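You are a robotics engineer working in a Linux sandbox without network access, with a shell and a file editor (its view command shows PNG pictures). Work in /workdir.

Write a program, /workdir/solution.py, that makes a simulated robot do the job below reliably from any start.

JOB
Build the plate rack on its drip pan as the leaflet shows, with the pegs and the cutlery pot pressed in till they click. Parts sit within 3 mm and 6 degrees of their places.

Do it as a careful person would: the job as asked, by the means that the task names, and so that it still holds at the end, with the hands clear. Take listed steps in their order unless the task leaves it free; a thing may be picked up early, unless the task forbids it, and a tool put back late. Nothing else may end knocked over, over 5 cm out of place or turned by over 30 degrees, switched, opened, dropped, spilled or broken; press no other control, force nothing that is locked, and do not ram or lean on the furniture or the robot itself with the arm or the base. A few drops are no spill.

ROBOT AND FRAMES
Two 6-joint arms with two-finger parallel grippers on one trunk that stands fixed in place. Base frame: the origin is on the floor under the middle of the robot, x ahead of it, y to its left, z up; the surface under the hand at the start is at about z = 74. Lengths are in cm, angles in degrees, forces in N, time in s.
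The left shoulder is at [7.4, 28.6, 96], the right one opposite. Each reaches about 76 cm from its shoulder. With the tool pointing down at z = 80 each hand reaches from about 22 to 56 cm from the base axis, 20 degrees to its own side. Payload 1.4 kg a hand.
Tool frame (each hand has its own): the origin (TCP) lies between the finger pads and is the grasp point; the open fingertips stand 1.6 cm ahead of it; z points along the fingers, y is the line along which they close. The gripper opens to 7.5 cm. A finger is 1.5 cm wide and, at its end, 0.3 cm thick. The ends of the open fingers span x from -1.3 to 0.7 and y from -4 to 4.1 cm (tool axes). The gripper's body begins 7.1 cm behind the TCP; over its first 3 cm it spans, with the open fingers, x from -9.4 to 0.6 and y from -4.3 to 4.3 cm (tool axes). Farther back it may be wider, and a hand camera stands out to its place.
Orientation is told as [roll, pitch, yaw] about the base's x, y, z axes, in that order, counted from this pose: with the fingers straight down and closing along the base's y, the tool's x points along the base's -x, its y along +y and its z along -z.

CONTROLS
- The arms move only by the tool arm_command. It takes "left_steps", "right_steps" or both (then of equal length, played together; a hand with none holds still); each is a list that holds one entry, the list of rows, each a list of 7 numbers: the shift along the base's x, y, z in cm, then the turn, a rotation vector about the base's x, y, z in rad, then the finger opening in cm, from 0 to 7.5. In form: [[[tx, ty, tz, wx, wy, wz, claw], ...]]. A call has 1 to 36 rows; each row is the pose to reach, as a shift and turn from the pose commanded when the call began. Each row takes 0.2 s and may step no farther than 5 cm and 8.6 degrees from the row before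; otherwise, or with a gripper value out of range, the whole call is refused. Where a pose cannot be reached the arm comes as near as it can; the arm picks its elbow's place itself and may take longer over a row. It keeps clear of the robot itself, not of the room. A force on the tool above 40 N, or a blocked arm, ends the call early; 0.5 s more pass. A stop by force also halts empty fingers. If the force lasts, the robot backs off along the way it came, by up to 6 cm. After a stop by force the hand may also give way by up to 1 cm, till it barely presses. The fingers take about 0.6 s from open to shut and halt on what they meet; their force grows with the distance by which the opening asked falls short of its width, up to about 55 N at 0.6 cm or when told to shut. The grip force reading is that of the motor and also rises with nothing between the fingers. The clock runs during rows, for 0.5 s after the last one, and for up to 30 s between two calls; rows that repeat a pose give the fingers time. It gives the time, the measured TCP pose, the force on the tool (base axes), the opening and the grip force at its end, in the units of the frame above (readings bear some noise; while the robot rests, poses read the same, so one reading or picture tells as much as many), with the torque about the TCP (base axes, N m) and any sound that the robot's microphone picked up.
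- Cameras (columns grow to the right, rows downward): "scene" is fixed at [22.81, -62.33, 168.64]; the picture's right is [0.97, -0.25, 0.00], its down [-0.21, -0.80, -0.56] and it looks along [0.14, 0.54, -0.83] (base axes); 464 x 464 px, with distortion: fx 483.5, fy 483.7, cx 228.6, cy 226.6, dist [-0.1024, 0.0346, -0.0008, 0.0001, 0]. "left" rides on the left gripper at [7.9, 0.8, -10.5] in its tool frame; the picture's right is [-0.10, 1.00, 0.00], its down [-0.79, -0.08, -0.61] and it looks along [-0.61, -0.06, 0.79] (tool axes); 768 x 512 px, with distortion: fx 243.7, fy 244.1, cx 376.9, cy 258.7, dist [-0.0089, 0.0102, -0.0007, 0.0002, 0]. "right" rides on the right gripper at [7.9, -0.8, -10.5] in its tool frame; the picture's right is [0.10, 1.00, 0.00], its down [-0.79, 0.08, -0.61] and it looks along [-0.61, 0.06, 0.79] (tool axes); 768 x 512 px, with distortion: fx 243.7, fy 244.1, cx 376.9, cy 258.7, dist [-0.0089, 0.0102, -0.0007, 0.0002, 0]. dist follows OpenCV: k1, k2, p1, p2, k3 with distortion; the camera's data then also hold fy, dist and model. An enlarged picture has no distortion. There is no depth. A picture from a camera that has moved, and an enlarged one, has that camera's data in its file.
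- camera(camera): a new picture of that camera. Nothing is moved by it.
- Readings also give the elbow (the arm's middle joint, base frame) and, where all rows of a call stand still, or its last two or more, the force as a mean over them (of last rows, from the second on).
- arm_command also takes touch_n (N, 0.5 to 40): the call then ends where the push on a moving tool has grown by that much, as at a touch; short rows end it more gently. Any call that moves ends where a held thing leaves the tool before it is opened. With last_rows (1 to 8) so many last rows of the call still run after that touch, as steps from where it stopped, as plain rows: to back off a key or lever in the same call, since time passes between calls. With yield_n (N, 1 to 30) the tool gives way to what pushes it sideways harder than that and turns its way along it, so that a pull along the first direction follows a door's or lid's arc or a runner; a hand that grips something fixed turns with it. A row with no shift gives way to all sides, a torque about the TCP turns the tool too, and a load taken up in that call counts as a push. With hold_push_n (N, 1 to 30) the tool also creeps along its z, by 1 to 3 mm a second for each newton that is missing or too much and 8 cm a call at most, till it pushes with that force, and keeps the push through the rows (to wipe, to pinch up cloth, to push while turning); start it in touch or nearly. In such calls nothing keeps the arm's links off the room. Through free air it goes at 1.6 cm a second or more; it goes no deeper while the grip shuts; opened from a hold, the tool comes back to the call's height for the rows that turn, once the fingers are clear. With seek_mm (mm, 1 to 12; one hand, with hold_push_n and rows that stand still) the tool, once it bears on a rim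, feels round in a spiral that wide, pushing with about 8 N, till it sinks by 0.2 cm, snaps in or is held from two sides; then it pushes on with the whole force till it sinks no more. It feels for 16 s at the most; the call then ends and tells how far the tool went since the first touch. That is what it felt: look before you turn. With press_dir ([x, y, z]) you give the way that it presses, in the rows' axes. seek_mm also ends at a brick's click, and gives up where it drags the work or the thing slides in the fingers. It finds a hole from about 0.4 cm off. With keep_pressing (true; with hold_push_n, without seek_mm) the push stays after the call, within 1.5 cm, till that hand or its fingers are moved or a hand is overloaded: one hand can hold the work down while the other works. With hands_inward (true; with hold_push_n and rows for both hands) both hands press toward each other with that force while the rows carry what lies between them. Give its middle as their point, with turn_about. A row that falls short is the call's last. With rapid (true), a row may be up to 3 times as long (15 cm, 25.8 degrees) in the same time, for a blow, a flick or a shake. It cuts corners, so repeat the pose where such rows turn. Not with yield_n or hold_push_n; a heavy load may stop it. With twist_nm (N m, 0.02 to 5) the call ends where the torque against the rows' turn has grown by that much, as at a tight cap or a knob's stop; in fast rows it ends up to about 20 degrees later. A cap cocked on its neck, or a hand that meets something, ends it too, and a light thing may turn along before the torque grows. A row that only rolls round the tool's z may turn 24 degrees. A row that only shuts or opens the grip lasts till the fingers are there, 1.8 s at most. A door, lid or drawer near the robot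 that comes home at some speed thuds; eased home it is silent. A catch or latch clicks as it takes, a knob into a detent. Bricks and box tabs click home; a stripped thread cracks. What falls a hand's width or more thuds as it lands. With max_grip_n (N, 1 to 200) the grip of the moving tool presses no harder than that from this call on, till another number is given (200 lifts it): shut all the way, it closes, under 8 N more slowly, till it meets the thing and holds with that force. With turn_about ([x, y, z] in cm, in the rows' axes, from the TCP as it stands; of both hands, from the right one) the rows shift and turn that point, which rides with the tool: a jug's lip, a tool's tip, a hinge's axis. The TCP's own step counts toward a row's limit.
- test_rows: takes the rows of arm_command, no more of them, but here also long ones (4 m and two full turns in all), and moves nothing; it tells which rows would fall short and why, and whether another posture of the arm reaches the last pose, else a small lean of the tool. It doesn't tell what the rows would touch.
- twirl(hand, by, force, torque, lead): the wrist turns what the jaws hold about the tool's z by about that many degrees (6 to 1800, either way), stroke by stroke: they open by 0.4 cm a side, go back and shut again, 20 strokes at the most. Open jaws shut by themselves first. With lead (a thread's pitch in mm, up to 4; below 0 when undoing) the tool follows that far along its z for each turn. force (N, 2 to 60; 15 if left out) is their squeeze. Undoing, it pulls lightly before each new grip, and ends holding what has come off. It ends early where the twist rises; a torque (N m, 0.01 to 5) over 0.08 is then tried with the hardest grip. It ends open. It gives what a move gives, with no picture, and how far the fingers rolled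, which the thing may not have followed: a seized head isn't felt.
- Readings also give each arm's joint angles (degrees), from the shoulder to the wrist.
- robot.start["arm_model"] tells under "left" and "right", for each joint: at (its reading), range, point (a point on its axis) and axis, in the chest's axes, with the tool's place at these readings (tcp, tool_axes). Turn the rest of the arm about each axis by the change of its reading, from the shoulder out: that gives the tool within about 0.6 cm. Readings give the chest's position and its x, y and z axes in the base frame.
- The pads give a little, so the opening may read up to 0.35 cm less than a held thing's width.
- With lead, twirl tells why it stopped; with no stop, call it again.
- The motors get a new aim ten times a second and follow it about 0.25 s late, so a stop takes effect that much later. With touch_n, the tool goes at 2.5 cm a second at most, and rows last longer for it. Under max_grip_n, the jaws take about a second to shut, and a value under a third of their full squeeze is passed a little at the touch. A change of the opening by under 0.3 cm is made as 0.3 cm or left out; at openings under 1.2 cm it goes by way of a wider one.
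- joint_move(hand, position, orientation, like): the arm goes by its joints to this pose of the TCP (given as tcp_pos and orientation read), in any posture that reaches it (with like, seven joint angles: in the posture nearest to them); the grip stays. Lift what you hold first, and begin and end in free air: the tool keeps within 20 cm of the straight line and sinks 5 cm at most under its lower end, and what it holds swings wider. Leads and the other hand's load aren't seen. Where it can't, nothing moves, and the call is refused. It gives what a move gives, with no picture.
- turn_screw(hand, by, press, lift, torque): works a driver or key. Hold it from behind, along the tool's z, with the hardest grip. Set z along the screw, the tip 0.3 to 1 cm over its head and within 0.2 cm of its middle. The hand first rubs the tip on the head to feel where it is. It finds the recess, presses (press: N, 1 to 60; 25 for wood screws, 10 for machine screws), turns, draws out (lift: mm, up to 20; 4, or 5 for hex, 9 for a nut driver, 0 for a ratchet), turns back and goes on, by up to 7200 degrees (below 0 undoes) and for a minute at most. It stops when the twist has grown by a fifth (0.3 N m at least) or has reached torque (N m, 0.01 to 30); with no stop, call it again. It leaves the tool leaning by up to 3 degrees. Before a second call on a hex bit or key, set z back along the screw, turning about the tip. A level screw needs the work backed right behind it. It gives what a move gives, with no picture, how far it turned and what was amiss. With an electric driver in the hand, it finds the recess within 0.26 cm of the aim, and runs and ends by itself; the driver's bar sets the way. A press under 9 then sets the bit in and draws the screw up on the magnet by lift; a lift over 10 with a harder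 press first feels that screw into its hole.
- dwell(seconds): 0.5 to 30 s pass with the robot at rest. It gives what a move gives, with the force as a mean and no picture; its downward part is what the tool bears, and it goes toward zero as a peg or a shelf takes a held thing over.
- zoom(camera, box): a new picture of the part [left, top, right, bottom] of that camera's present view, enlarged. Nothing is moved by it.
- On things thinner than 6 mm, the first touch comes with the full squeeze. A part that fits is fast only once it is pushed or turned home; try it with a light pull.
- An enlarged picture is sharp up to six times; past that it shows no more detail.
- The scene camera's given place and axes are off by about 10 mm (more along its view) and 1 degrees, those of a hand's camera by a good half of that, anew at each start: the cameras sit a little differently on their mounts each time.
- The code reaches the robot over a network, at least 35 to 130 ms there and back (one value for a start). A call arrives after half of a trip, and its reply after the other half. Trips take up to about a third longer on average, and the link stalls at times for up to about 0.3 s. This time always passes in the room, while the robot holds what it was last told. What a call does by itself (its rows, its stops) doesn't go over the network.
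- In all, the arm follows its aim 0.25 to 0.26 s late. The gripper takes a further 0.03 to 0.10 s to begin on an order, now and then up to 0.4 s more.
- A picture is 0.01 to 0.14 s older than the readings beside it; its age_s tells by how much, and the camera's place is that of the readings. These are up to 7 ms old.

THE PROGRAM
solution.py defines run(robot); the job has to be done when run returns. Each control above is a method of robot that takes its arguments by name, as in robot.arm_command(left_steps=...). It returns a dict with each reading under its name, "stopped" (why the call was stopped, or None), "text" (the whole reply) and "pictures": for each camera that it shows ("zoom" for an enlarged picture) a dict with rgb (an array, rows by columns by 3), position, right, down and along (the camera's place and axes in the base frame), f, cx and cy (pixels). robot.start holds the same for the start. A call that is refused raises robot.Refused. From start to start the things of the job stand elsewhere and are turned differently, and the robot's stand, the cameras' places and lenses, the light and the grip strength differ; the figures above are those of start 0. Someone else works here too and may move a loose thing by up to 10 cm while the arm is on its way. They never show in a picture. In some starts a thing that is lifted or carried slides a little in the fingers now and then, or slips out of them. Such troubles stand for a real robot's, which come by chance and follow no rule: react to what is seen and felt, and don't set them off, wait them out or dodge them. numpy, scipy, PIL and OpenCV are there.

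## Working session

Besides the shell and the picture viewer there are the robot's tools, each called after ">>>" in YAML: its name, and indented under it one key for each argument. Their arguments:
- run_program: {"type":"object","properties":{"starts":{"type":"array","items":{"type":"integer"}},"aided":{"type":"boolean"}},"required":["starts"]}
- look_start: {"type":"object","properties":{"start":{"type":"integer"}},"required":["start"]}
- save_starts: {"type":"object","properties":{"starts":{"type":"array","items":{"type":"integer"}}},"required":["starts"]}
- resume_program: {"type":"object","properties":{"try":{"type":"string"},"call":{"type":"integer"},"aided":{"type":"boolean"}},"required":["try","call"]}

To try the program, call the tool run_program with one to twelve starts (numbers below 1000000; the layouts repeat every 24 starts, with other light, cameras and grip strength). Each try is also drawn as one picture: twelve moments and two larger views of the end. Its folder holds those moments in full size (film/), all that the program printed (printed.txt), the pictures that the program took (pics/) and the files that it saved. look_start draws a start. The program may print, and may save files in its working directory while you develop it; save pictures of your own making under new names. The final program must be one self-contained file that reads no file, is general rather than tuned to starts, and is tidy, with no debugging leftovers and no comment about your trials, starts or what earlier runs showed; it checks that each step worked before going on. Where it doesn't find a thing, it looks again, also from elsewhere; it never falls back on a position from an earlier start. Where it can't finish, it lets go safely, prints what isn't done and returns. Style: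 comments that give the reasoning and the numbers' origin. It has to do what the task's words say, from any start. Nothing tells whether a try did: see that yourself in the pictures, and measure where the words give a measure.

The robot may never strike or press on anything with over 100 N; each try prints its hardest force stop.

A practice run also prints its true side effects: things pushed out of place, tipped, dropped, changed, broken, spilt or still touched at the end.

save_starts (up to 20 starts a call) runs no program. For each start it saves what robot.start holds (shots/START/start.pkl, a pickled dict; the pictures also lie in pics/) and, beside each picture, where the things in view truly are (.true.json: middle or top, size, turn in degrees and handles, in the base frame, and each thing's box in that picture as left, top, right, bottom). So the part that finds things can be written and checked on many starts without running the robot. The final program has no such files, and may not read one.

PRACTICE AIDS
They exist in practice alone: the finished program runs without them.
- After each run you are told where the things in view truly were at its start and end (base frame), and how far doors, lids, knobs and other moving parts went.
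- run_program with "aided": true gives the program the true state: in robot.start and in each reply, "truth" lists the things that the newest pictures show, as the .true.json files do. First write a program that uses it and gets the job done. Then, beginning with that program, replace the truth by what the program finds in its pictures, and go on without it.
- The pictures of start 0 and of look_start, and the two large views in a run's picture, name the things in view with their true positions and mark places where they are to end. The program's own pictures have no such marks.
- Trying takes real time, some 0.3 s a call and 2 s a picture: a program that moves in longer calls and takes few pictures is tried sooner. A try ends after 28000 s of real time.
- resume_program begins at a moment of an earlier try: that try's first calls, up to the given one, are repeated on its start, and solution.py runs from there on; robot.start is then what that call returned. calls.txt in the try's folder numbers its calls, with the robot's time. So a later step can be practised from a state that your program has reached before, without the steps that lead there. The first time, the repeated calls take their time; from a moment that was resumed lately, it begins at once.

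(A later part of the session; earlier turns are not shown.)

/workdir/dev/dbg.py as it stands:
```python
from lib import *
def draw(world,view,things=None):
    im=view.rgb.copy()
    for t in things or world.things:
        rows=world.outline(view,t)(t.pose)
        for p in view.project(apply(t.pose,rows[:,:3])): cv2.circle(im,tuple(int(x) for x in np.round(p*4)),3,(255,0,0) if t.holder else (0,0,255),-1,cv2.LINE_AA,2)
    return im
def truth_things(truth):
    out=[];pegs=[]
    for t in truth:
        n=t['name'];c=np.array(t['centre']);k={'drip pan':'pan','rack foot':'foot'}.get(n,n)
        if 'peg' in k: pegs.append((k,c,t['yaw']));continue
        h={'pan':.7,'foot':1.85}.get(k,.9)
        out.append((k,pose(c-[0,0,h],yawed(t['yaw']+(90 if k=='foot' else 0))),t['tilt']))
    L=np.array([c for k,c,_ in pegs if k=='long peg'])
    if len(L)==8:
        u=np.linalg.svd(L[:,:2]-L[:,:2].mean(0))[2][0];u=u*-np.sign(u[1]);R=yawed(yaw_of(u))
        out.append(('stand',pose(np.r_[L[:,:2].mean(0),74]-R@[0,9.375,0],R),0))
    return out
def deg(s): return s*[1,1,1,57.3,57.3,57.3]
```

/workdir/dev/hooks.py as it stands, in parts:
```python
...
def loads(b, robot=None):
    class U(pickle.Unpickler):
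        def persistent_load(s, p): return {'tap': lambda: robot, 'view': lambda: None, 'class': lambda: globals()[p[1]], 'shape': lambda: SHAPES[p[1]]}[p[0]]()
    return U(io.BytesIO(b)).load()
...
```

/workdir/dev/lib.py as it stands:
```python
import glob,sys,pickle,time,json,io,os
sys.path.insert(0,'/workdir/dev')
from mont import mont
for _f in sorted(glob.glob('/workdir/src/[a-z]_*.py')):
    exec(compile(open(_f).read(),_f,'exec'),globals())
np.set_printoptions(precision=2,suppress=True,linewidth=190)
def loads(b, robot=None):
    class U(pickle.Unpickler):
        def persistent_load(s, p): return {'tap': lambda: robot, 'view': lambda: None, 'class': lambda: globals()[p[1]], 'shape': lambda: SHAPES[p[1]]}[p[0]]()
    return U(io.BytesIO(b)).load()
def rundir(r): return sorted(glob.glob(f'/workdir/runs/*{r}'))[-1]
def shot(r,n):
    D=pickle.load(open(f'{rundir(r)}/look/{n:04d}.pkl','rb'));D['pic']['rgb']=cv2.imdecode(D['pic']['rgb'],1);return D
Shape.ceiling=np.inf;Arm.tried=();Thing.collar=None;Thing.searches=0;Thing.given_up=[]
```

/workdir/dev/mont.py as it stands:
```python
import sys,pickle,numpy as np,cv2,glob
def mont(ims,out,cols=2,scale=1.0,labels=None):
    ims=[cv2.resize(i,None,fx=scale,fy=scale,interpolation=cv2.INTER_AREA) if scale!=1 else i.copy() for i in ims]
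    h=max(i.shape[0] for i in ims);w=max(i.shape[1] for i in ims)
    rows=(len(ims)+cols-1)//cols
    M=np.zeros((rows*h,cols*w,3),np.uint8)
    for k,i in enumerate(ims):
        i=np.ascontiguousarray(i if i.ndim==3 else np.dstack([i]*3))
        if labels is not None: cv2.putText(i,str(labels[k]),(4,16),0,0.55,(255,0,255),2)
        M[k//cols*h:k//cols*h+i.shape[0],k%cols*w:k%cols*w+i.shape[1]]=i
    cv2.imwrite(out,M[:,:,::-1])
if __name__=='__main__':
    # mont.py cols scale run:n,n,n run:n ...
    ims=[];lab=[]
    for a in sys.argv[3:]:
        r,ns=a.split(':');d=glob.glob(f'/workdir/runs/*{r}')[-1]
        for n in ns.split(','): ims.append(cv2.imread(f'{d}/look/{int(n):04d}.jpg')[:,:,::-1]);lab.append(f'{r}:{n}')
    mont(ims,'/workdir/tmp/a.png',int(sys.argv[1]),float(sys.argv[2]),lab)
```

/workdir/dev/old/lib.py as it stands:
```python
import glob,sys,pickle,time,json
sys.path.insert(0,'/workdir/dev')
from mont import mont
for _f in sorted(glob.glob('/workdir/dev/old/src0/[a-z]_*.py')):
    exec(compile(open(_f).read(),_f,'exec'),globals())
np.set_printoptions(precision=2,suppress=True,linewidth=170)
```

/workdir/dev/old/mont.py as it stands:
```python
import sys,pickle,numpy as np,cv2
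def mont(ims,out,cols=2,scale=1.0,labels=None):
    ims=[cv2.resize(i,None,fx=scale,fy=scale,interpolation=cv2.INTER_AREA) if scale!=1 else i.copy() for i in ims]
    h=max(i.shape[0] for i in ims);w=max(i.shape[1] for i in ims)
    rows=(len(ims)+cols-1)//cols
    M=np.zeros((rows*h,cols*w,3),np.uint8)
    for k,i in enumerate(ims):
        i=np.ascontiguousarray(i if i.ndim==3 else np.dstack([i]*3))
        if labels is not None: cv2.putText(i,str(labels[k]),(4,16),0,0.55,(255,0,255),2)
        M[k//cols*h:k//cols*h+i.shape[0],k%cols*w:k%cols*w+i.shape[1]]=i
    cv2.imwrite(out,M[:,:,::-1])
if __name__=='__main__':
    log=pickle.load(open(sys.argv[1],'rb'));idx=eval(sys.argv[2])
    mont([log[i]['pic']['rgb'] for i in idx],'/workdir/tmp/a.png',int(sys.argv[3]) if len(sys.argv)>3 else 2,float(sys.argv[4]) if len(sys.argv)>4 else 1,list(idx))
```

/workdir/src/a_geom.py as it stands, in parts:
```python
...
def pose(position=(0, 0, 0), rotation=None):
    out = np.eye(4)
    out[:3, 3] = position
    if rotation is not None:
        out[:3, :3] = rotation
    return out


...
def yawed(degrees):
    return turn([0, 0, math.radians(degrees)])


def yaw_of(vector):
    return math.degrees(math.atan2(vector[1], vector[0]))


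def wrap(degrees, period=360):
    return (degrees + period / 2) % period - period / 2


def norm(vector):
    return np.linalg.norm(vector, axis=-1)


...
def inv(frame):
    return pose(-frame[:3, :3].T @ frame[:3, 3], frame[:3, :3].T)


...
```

```bash
cd /workdir; sed -n 130,415p runs/024_start79/log.txt | grep -v "steer\|look\|back_off\|line_up" | cut -c1-140 | head -48; cat > tmp/tr.py <<'EOF'
import sys;sys.path.insert(0,'/workdir/dev')
from dbg import *
for n in sys.argv[2:]:
    D=shot(sys.argv[1],int(n));job=loads(D['post']);tr=truth_things(D['truth']);P=[T for k,T,_ in tr if k=='pan']
    if not P: print(n,'no pan');continue
    P=P[0]
    if P[:3,0]@job.pan.frame[:3,0]<0: P=P@pose(rotation=yawed(180))
    f=lambda T:f'{T[:3,3]} {wrap(yaw_of(T[:,0]),180):.1f}'
    print(n,'pan est',f(job.pan.frame),'true',f(P))
    for t in job.world.things:
        if t.kind in('foot','plain rail','green rail'):
            L=inv(job.pan.frame)@t.pose;c=[(inv(P)@T,tl) for k,T,tl in tr if k==t.kind]
            if c and norm(L[:2,3])<20: T,tl=min(c,key=lambda x:norm(x[0][:3,3]-L[:3,3]));print('   ',t.kind,'est',f(L),'true',f(T),'tilt',tl)
EOF
python tmp/tr.py 024_start79 62 82 104 116
```

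```text
   lower -> False [[0.05, -0.29, 0.55], [0.07, -0.3, 0.09]] tilt 1.6 F [-1.9  0.3  6. ] 
   lower -> False [[0.73, -0.2, 0.56], [0.65, -0.19, 0.57]] tilt 1.3 F [-0.3 -0.2  3.3] 
   lower -> True [[-0.04, 0.05, -0.0], [-0.05, 0.05, 0.03]] tilt 0.5 F [-0.1 -0.3  6.1] 
   accept -> None [[-0.03, 0.04, -0.0], [-0.02, 0.04, 0.01]] tilt 0.2 F  
   fit -> None [[-0.03, 0.04, -0.0], [-0.02, 0.04, 0.01]] tilt 0.2 F  cpu 8
[153] t195 fetch back rail
[153] t195 choose back rail
   choose -> (left plain rail [0.  0.  2.2]z[ 0.17  0.   -0.98])  
[153] t195 pick left plain rail [0.  0.  2.2]z[ 0.17  0.   -0.98]
   pick -> None inhand [-1.39 -0.02 -0.39 -0.75  0.71 -0.73] w 2.75 
   fetch -> plain rail  
[161] t207 fit back rail plain rail
   lower -> False [[-0.17, 0.02, 1.73], [-0.64, -0.04, -2.93]] tilt 11.2 F [-0.9  0.2  8.2] 
   lower -> False [[0.21, -0.07, 1.56], [0.23, 0.09, 1.69]] tilt 0.3 F [ 0.7 -0.3  3.8] 
   lower -> False [[0.25, 0.09, 1.54], [0.26, 0.18, 1.69]] tilt 0.3 F [-0.4 -0.7  3.8] 
   lower -> False [[0.04, -0.18, 1.6], [-0.36, -0.14, -2.79]] tilt 10.6 F [-1.3  0.6 10.8] 
   lower -> False [[0.46, -0.06, 1.45], [0.07, -0.17, -2.77]] tilt 10.1 F [-5.4  2.   9. ] 
   lower -> False [[-0.01, 0.13, 1.62], [-0.15, -0.18, -0.56]] tilt 5.2 F [-2.   1.3  9.4] 
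   lower -> False [[0.17, 0.06, 1.52], [0.15, -0.08, 1.64]] tilt 0.6 F [-4.2  1.4 13.8] 
   lower -> False [[0.27, 0.2, 1.54], [0.25, 0.05, 1.62]] tilt 0.2 F [-6.3  1.5 17.1] 
   lower -> False [[-0.14, -0.16, 1.5], [-0.16, -0.3, 1.54]] tilt 0.1 F [-7.3  1.9 15.2] 
   lower -> False [[0.25, -0.28, 1.47], [0.25, -0.25, 1.59]] tilt 0.4 F [-2.8  1.3  7.9] 
   lower -> False [[-0.05, 0.19, 1.45], [-0.05, 0.22, 1.67]] tilt 0.5 F [-2.7 -0.4 10.4] 
[279] t333 recover the back rail does not go in
[280] t335 fetch back rail
   fetch -> plain rail  
[280] t335 fit back rail plain rail
[283] t336 recover the plain rail and the pan did not show where expected
[283] t336 lose pan
[284] t338 survey
   survey -> ..  
  find pan True [49.9  4.5 74. ]z[0. 0. 1.] yaw 173 cpu 5
[315] t380 fetch back rail
   fetch -> plain rail  
[315] t380 fit back rail plain rail
[318] t390 recover the pan did not show where expected
[318] t390 lose pan
[319] t393 set_down plain rail
[329] t408 survey
[362] t456 lose plain rail
   survey -> ..  cpu 12
  find pan True [50.  36.1 74. ]z[ 0. -0.  1.] yaw -0 cpu 5
  find plain rail True [33.7 42.9 74.6]z[-0.01  0.05  1.  ] yaw 3 cpu 8
[362] t456 fetch back rail
[362] t456 choose back rail
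   choose -> (left plain rail [0.  0.  2.2]z[-0.34  0.   -0.94])  
[362] t456 pick left plain rail [0.  0.  2.2]z[-0.34  0.   -0.94]
   pick -> None inhand [-0.05 -0.01 -0.14 -0.08  0.16 -0.24] w 2.74 
62 pan est [49.99  4.68 74.03] -7.2 true [49.8  4.6 74. ] -7.0
    foot est [-11.92   0.04   0.37] 89.9 true [-11.99   0.04   0.35] -90.0 tilt 0
82 pan est [49.99  4.72 74.03] -7.2 true [49.8  4.6 74. ] -7.0
    foot est [-11.94   0.02   0.4 ] 90.0 true [-11.99   0.04   0.35] -90.0 tilt 0
    foot est [11.9   0.01  1.23] 89.9 true [11.91 -0.15  1.25] -90.0 tilt 0
104 pan est [49.94  4.79 74.03] -7.2 true [49.8  4.5 74. ] -7.0
    foot est [-11.94   0.02   0.4 ] 90.0 true [-12.01   0.14   0.35] -90.0 tilt 0
    foot est [12.    0.23  1.42] -89.9 true [11.96  0.26  1.45] -90.0 tilt 1
116 pan est [49.93  4.82 74.03] -7.2 true [49.8  4.5 74. ] -7.0
    foot est [-11.94   0.02   0.4 ] 90.0 true [-12.01   0.14   0.35] -90.0 tilt 0
    foot est [11.94 -0.08  1.47] -89.8 true [11.89 -0.05  1.45] -90.0 tilt 1
```

```bash
cd /workdir; grep -n "\[\(15[5-9]\|16[0-9]\|27[5-9]\|28[0-3]\|31[5-8]\|36[3-9]\|37[0-9]\|41[0-9]\)\] look" runs/024_start79/log.txt | cut -c1-150 | head -30; python dev/mont.py 3 .66 024_start79:161,163,170,282,317,318 2>&1 | tail -1; ls runs/024_start79/look | sed -n 55,62p | tr '\n' ' '
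```

```text
179:  [155] look l RK+57/65:0.16 fo+66/71:0.08 pa+69/74:0.04 gr+85/90:0.16 pl+78/87:0.02 pl+75/84:0.02
180:  [157] look l RK+73/74:0.15 pa+78/79:0.06 gr+77/89:0.06 pl-50/1:0.16! pl+77/81:0.03
182:  [161] look l RK+56/70:0.08 fo+70/70:0.02 pa+71/77:0.05 gr+83/91:0.14 pl+75/83:0.03 pl*+55/40:1.58
186:  [163] look l RK+68/78:0.28 fo+75/73:0.07 fo+81/81:0.08 pa+74/79:0.12 st+69/59:0.07 pl+84/85:0.10 pl*+89/88:0.64
187:  [165] look l RK+75/82:0.10 fo+74/74:0.04 fo+87/87:0.02 pa+80/83:0.09 st+73/64:0.05 pl+87/85:0.06 pl*+89/90:0.04
189:  [167] look l RK+76/83:0.05 fo+72/72:0.03 fo+89/89:0.02 pa+79/83:0.05 st+72/63:0.01 pl+87/86:0.03 pl*+90/91:0.00
328:  [276] look l RK+64/70:0.12 fo+70/70:0.06 pa+69/71:0.02 st+71/52:0.02 pl+81/58:0.03 pl*+52/40:0.01
331:  [278] look l RK+63/68:0.20 fo+71/74:0.02 pa+62/66:0.05 st+70/50:0.02 pl+79/52:0.04 pl*+52/40:0.00
339:  [282] look l st+68/54:0.03 pl+88/84:0.07
340:  [283] look l st+69/56:0.17 pl+88/84:0.15
358:  [315] look r st+61/51:0.16 po+56/47:0.04
364:  [317] look l RK-7/5:0.63 st+51/48:0.21 pl+86/78:0.04 pl*+58/59:0.06
365:  [318] look l RK-11/14:0.94 st+51/48:0.13 pl+86/78:0.05 pl*+58/59:0.05
401:  [364] look l RK-30/52:0.46 gr+84/83:0.11 pl+81/88:0.03
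403:  [367] look l RK+36/54:0.57 fo-19/16:0.40 pa+61/76:0.16 gr+81/76:0.24 pl+77/87:0.16
406:  [372] look l RK+33/53:0.14 fo-16/6:0.15 pa+56/70:0.04 gr+83/80:0.09 pl*+83/90:0.05
410:  [374] look l RK-33/53:0.24 gr+83/85:0.13 pl*+87/90:0.01
411:  [375] look l RK-33/53:0.24 gr+84/86:0.13 pl*+87/90:0.00
434:  [411] look r st+65/54:0.06
435:  [413] look r st+61/51:0.12 po+61/52:0.03
443:  [415] look l RK-22/36:0.06 st+66/53:0.09 gr+85/88:0.04 pl+56/42:0.05 pl+84/88:0.01
444:  [417] look l RK-26/38:0.24 st+66/57:0.05 gr+85/84:0.03 pl+79/89:0.04
TypeError: 'NoneType' object is not subscriptable
0064.jpg 0064.pkl 0066.jpg 0066.pkl 0070.jpg 0070.pkl 0072.jpg 0072.pkl 
```

```bash
cd /workdir; python dev/mont.py 3 .66 024_start79:155,157,161,163,278,282,317,367,415; python tmp/tr.py 024_start79 155 163 278 282 317
```

```text
155 pan est [49.85  4.79 74.03] -7.1 true [49.8  4.5 74. ] -7.0
    foot est [-11.93   0.02   0.4 ] 90.0 true [-12.01   0.14   0.35] -90.0 tilt 0
    foot est [11.95  0.02  0.4 ] -89.9 true [11.98  0.06  0.35] -90.0 tilt 0
163 pan est [49.92  4.73 74.03] -7.1 true [49.8  4.5 74. ] -7.0
    plain rail est [0.63 6.6  9.5 ] -0.6 true [-4.45  6.71  9.5 ] -1.0 tilt 1
    foot est [-11.9    0.02   0.4 ] 89.9 true [-12.01   0.14   0.35] -90.0 tilt 0
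    foot est [11.92  0.03  0.39] -89.9 true [11.98  0.06  0.35] -90.0 tilt 0
278 pan est [49.57  4.64 74.04] -7.2 true [49.8  4.5 74. ] -7.0
    plain rail est [-0.03  6.99  4.24] 0.5 true [-5.49  6.98  4.2 ] 1.0 tilt 1
    foot est [-11.88  -0.09   0.4 ] -89.4 true [-11.89   0.05   0.35] -90.0 tilt 0
    foot est [12.13  0.11  0.46] -88.9 true [11.98  0.06  0.35] -90.0 tilt 0
282 pan est [49.57  4.64 74.04] -7.2 true [49.8  4.5 74. ] -7.0
    plain rail est [0.08 6.89 9.57] 0.4 true [-5.38  6.9   9.6 ] 1.0 tilt 1
    foot est [-11.88  -0.09   0.4 ] -89.4 true [-11.89   0.05   0.35] -90.0 tilt 0
    foot est [12.13  0.11  0.46] -88.9 true [11.98  0.06  0.35] -90.0 tilt 0
317 pan est [49.9   4.52 74.01] -7.4 true [49.8  4.5 74. ] -7.0
    plain rail est [-0.19  6.6   9.55] 0.0 true [-11.09   6.6    9.4 ] 1.0 tilt 4
    foot est [-11.88  -0.09   0.4 ] -89.4 true [-11.89   0.05   0.35] -90.0 tilt 0
    foot est [12.13  0.11  0.46] -88.9 true [11.98  0.06  0.35] -90.0 tilt 0
```

View /workdir/tmp/a.png

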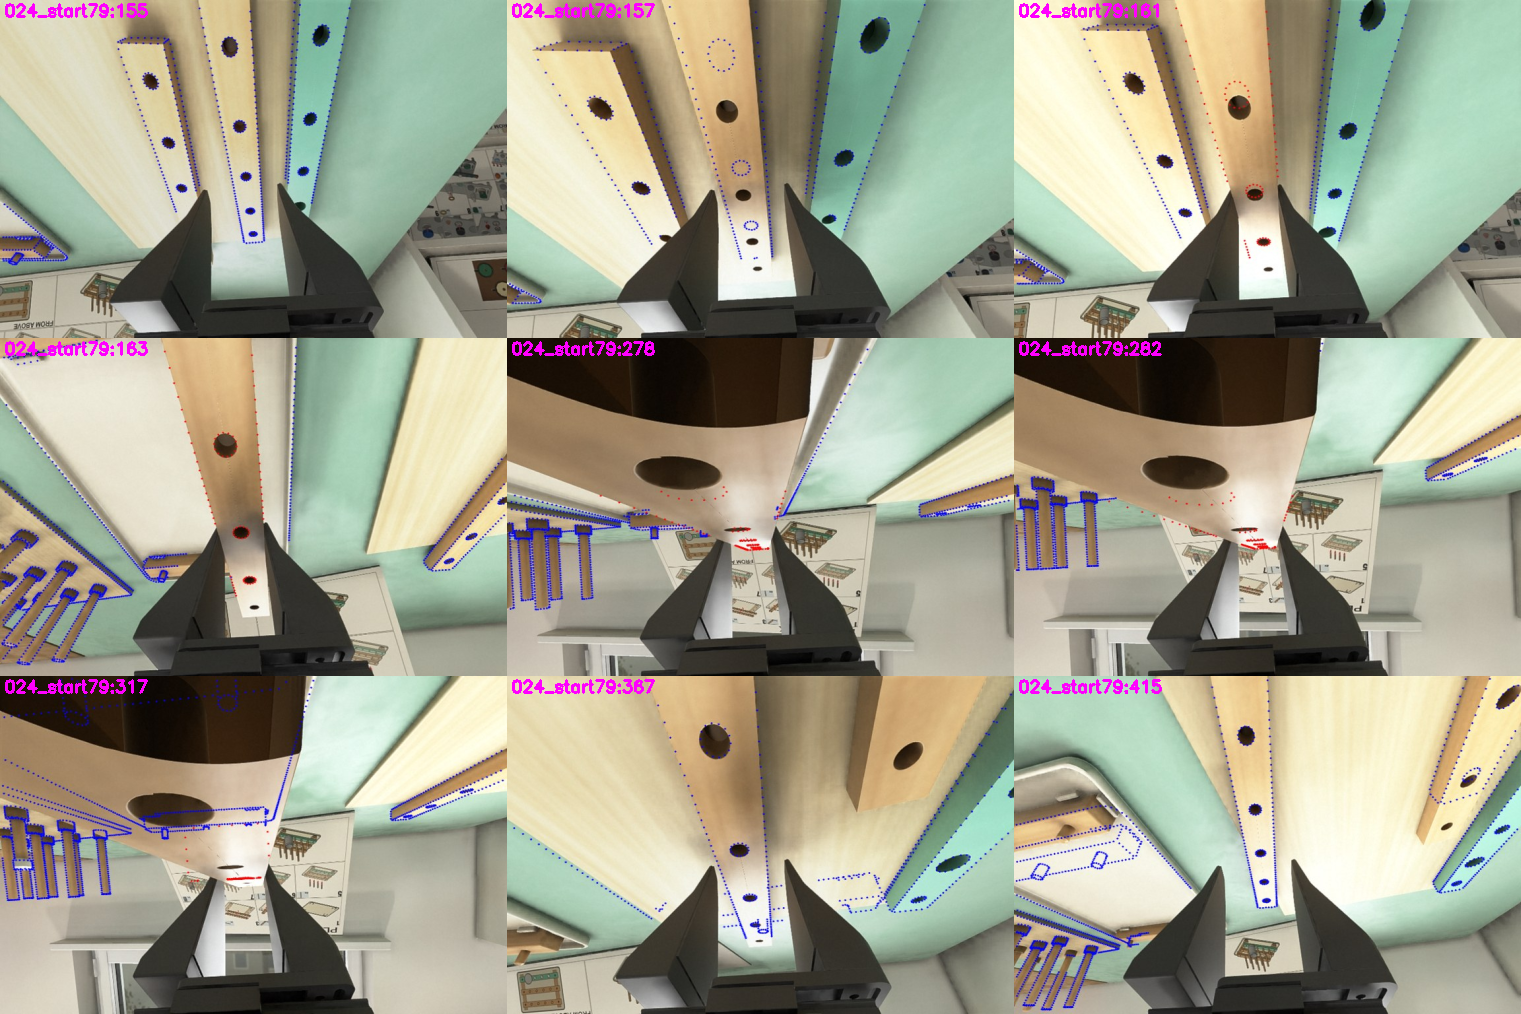

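```bash
cd /workdir; W=130 dev/why 023_start48 3 1; W=130 dev/why 023_start50 3 1; for s in 73 82 83; do echo == $s; awk '/fit left foot/{f=1} f{print} /recover/{if(f)exit}' runs/024_start$s/log.txt | grep -v "steer\|back_off\|look" | cut -c1-130 | head -26; done; echo == 72; sed -n 73,100p runs/024_start72/log.txt | grep -v steer | cut -c1-130 | grep -v look
```

```text
  [66] look l RK+68/77:0.24 fo+80/80:0.02 pa+70/76:0.05 st+85/85:0.03 gr+67/84:0.13 pl+84/86:0.03 pl+81/87:0.04 fo+59/41:0.04
  [68] look l RK+70/73:0.11 pa+70/74:0.05 pl+78/87:0.05 pl+84/91:0.02 fo-48/30:0.02
  [69] look l RK+70/72:0.06 pa+69/72:0.02 pl+79/88:0.02 pl+85/91:0.03 fo-47/27:0.02
[69] t120 recover the foot did not show where expected
..
  [115] look l RK+60/70:0.21 fo+73/76:0.08 pa+66/71:0.02 st+82/82:0.07 pl+83/89:0.03 pl+82/84:0.01 fo-46/23:0.05
  [116] look l RK+60/68:0.19 fo+75/78:0.14 pa+66/72:0.03 st+81/81:0.10 pl+82/89:0.10 pl+83/84:0.03 fo-48/25:0.05
[116] t180 recover the foot did not show where expected
..
== 73
[49] t89 fit left foot foot
   line_up -> None [[-0.01, 0.04, 1.17], [-0.01, -0.04, 1.16]] tilt 0.1 F [-0.6  0.4  0.4] 
   lower -> True [[-0.05, 0.05, 0.32], [-0.05, -0.03, 0.2]] tilt 0.4 F [ 0.   0.2 16.2] 
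[66] t120 recover the left foot is not seated
== 82
[74] t121 fit left foot foot
   line_up -> None [[-0.04, 0.02, 0.93], [-0.04, -0.02, 0.89]] tilt 0.1 F [-1.5  1.6 -0.4] 
   lower -> False [[-0.18, 0.01, 0.66], [-0.18, 0.04, 0.6]] tilt 0.2 F [ 0.9 -0.7  4.8] 
   line_up -> None [[-0.02, -0.09, 1.03], [-0.01, -0.01, 1.0]] tilt 0.2 F [-0.9 -0.1 -1.3] 
   lower -> False [[-0.03, -0.1, 0.65], [-0.02, -0.01, 0.66]] tilt 0.5 F [0.7 1.  6.8] 
   line_up -> None [[0.01, 0.07, 1.04], [0.02, 0.16, 1.06]] tilt 0.2 F [ 2.1 -1.9 -0.9] 
   lower -> False [[0.17, 0.08, 0.36], [0.18, 0.14, 0.57]] tilt 0.8 F [-2.5  0.1  6.3] 
   line_up -> None [[0.05, -0.19, 1.12], [0.05, -0.2, 1.15]] tilt 0.2 F [-1.8  0.5  0. ] 
   lower -> False [[-0.02, -0.08, 0.67], [-0.02, -0.07, 0.58]] tilt 0.3 F [-1.9  1.7  7.3] 
   line_up -> None [[0.22, -0.07, 1.17], [0.22, -0.08, 1.18]] tilt 0.1 F [-1.7  1.4 -1.8] 
   lower -> False [[0.25, -0.0, 0.36], [0.25, -0.08, 0.54]] tilt 0.6 F [ 0.9 -0.9  5.4] 
   line_up -> None [[-0.14, -0.0, 1.1], [-0.14, -0.03, 1.14]] tilt 0.2 F [-2.1  1.1 -0.1] 
   lower -> False [[-0.29, 0.03, 0.65], [-0.3, 0.02, 0.05]] tilt 2.2 F [-3.3  2.1  9.9] 
   line_up -> None [[-0.08, -0.01, 1.04], [-0.08, -0.05, 0.97]] tilt 0.4 F [ 2.9 -1.4 -1.5] 
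   lower -> False [[0.11, -0.09, 0.61], [0.12, -0.03, 0.63]] tilt 0.2 F [ 2.8 -2.   6.8] 
   line_up -> None [[0.23, 0.21, 1.04], [0.23, 0.24, 1.09]] tilt 0.2 F [ 2.9 -1.8 -2. ] 
   lower -> False [[0.19, 0.21, 0.65], [0.19, 0.26, 0.65]] tilt 0.1 F [-1.5  1.3  5.2] 
   line_up -> None [[-0.08, -0.26, 1.02], [-0.08, -0.23, 1.05]] tilt 0.1 F [-0.4  0.7 -0.5] 
   lower -> False [[-0.18, -0.19, 0.64], [-0.18, -0.15, 0.6]] tilt 0.1 F [0.7 0.1 9. ] 
   line_up -> None [[0.12, -0.22, 1.09], [0.13, -0.14, 1.01]] tilt 0.3 F [-1.4  0.1  0.6] 
   lower -> False [[0.1, -0.2, 0.62], [0.11, -0.15, 0.62]] tilt 0.1 F [1.4 1.4 9.2] 
   line_up -> None [[-0.1, 0.25, 1.03], [-0.1, 0.24, 1.13]] tilt 0.4 F [ 0.  -0.7 -2.1] 
   lower -> False [[-0.07, 0.14, 0.68], [-0.07, 0.15, 0.66]] tilt 0.2 F [-3.   1.7  5.5] 
[181] t209 recover the left foot does not go in
== 83
[60] t107 fit left foot foot
  [62] FORCED DROP row 4
[62] t107 recover the left arm stopped: forced drop in row 4
== 72
  find foot True [31.6 27.3 74.6]z[ 0.   -0.02  1.  ] yaw 180 cpu 6
[86] t146 fetch left foot
[86] t146 choose left foot
   choose -> (right foot [0.3 0.6 4. ]z[-0.35 -0.61 -0.71])  
[86] t146 pick right foot [0.3 0.6 4. ]z[-0.35 -0.61 -0.71]
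   pick -> None inhand [ 0.04 -0.08 -0.22  0.9   0.46 -0.48] w 0.68 
   fetch -> foot  
[95] t167 fit left foot foot
   line_up -> None [[-0.04, -0.07, 1.1], [0.01, -0.07, 1.01]] tilt 0.6 F [-2.8 -1.   0.4] 
   lower -> True [[-0.05, 0.01, -0.04], [-0.04, 0.01, 0.02]] tilt 0.3 F [ 1.2 -1.1  7.9] 
   accept -> None [[0.0, -0.02, -0.02], [-0.06, -0.02, -0.02]] tilt 0.7 F  
   fit -> None [[0.0, -0.02, -0.02], [-0.06, -0.02, -0.02]] tilt 0.7 F  
[109] t185 fetch right foot
```

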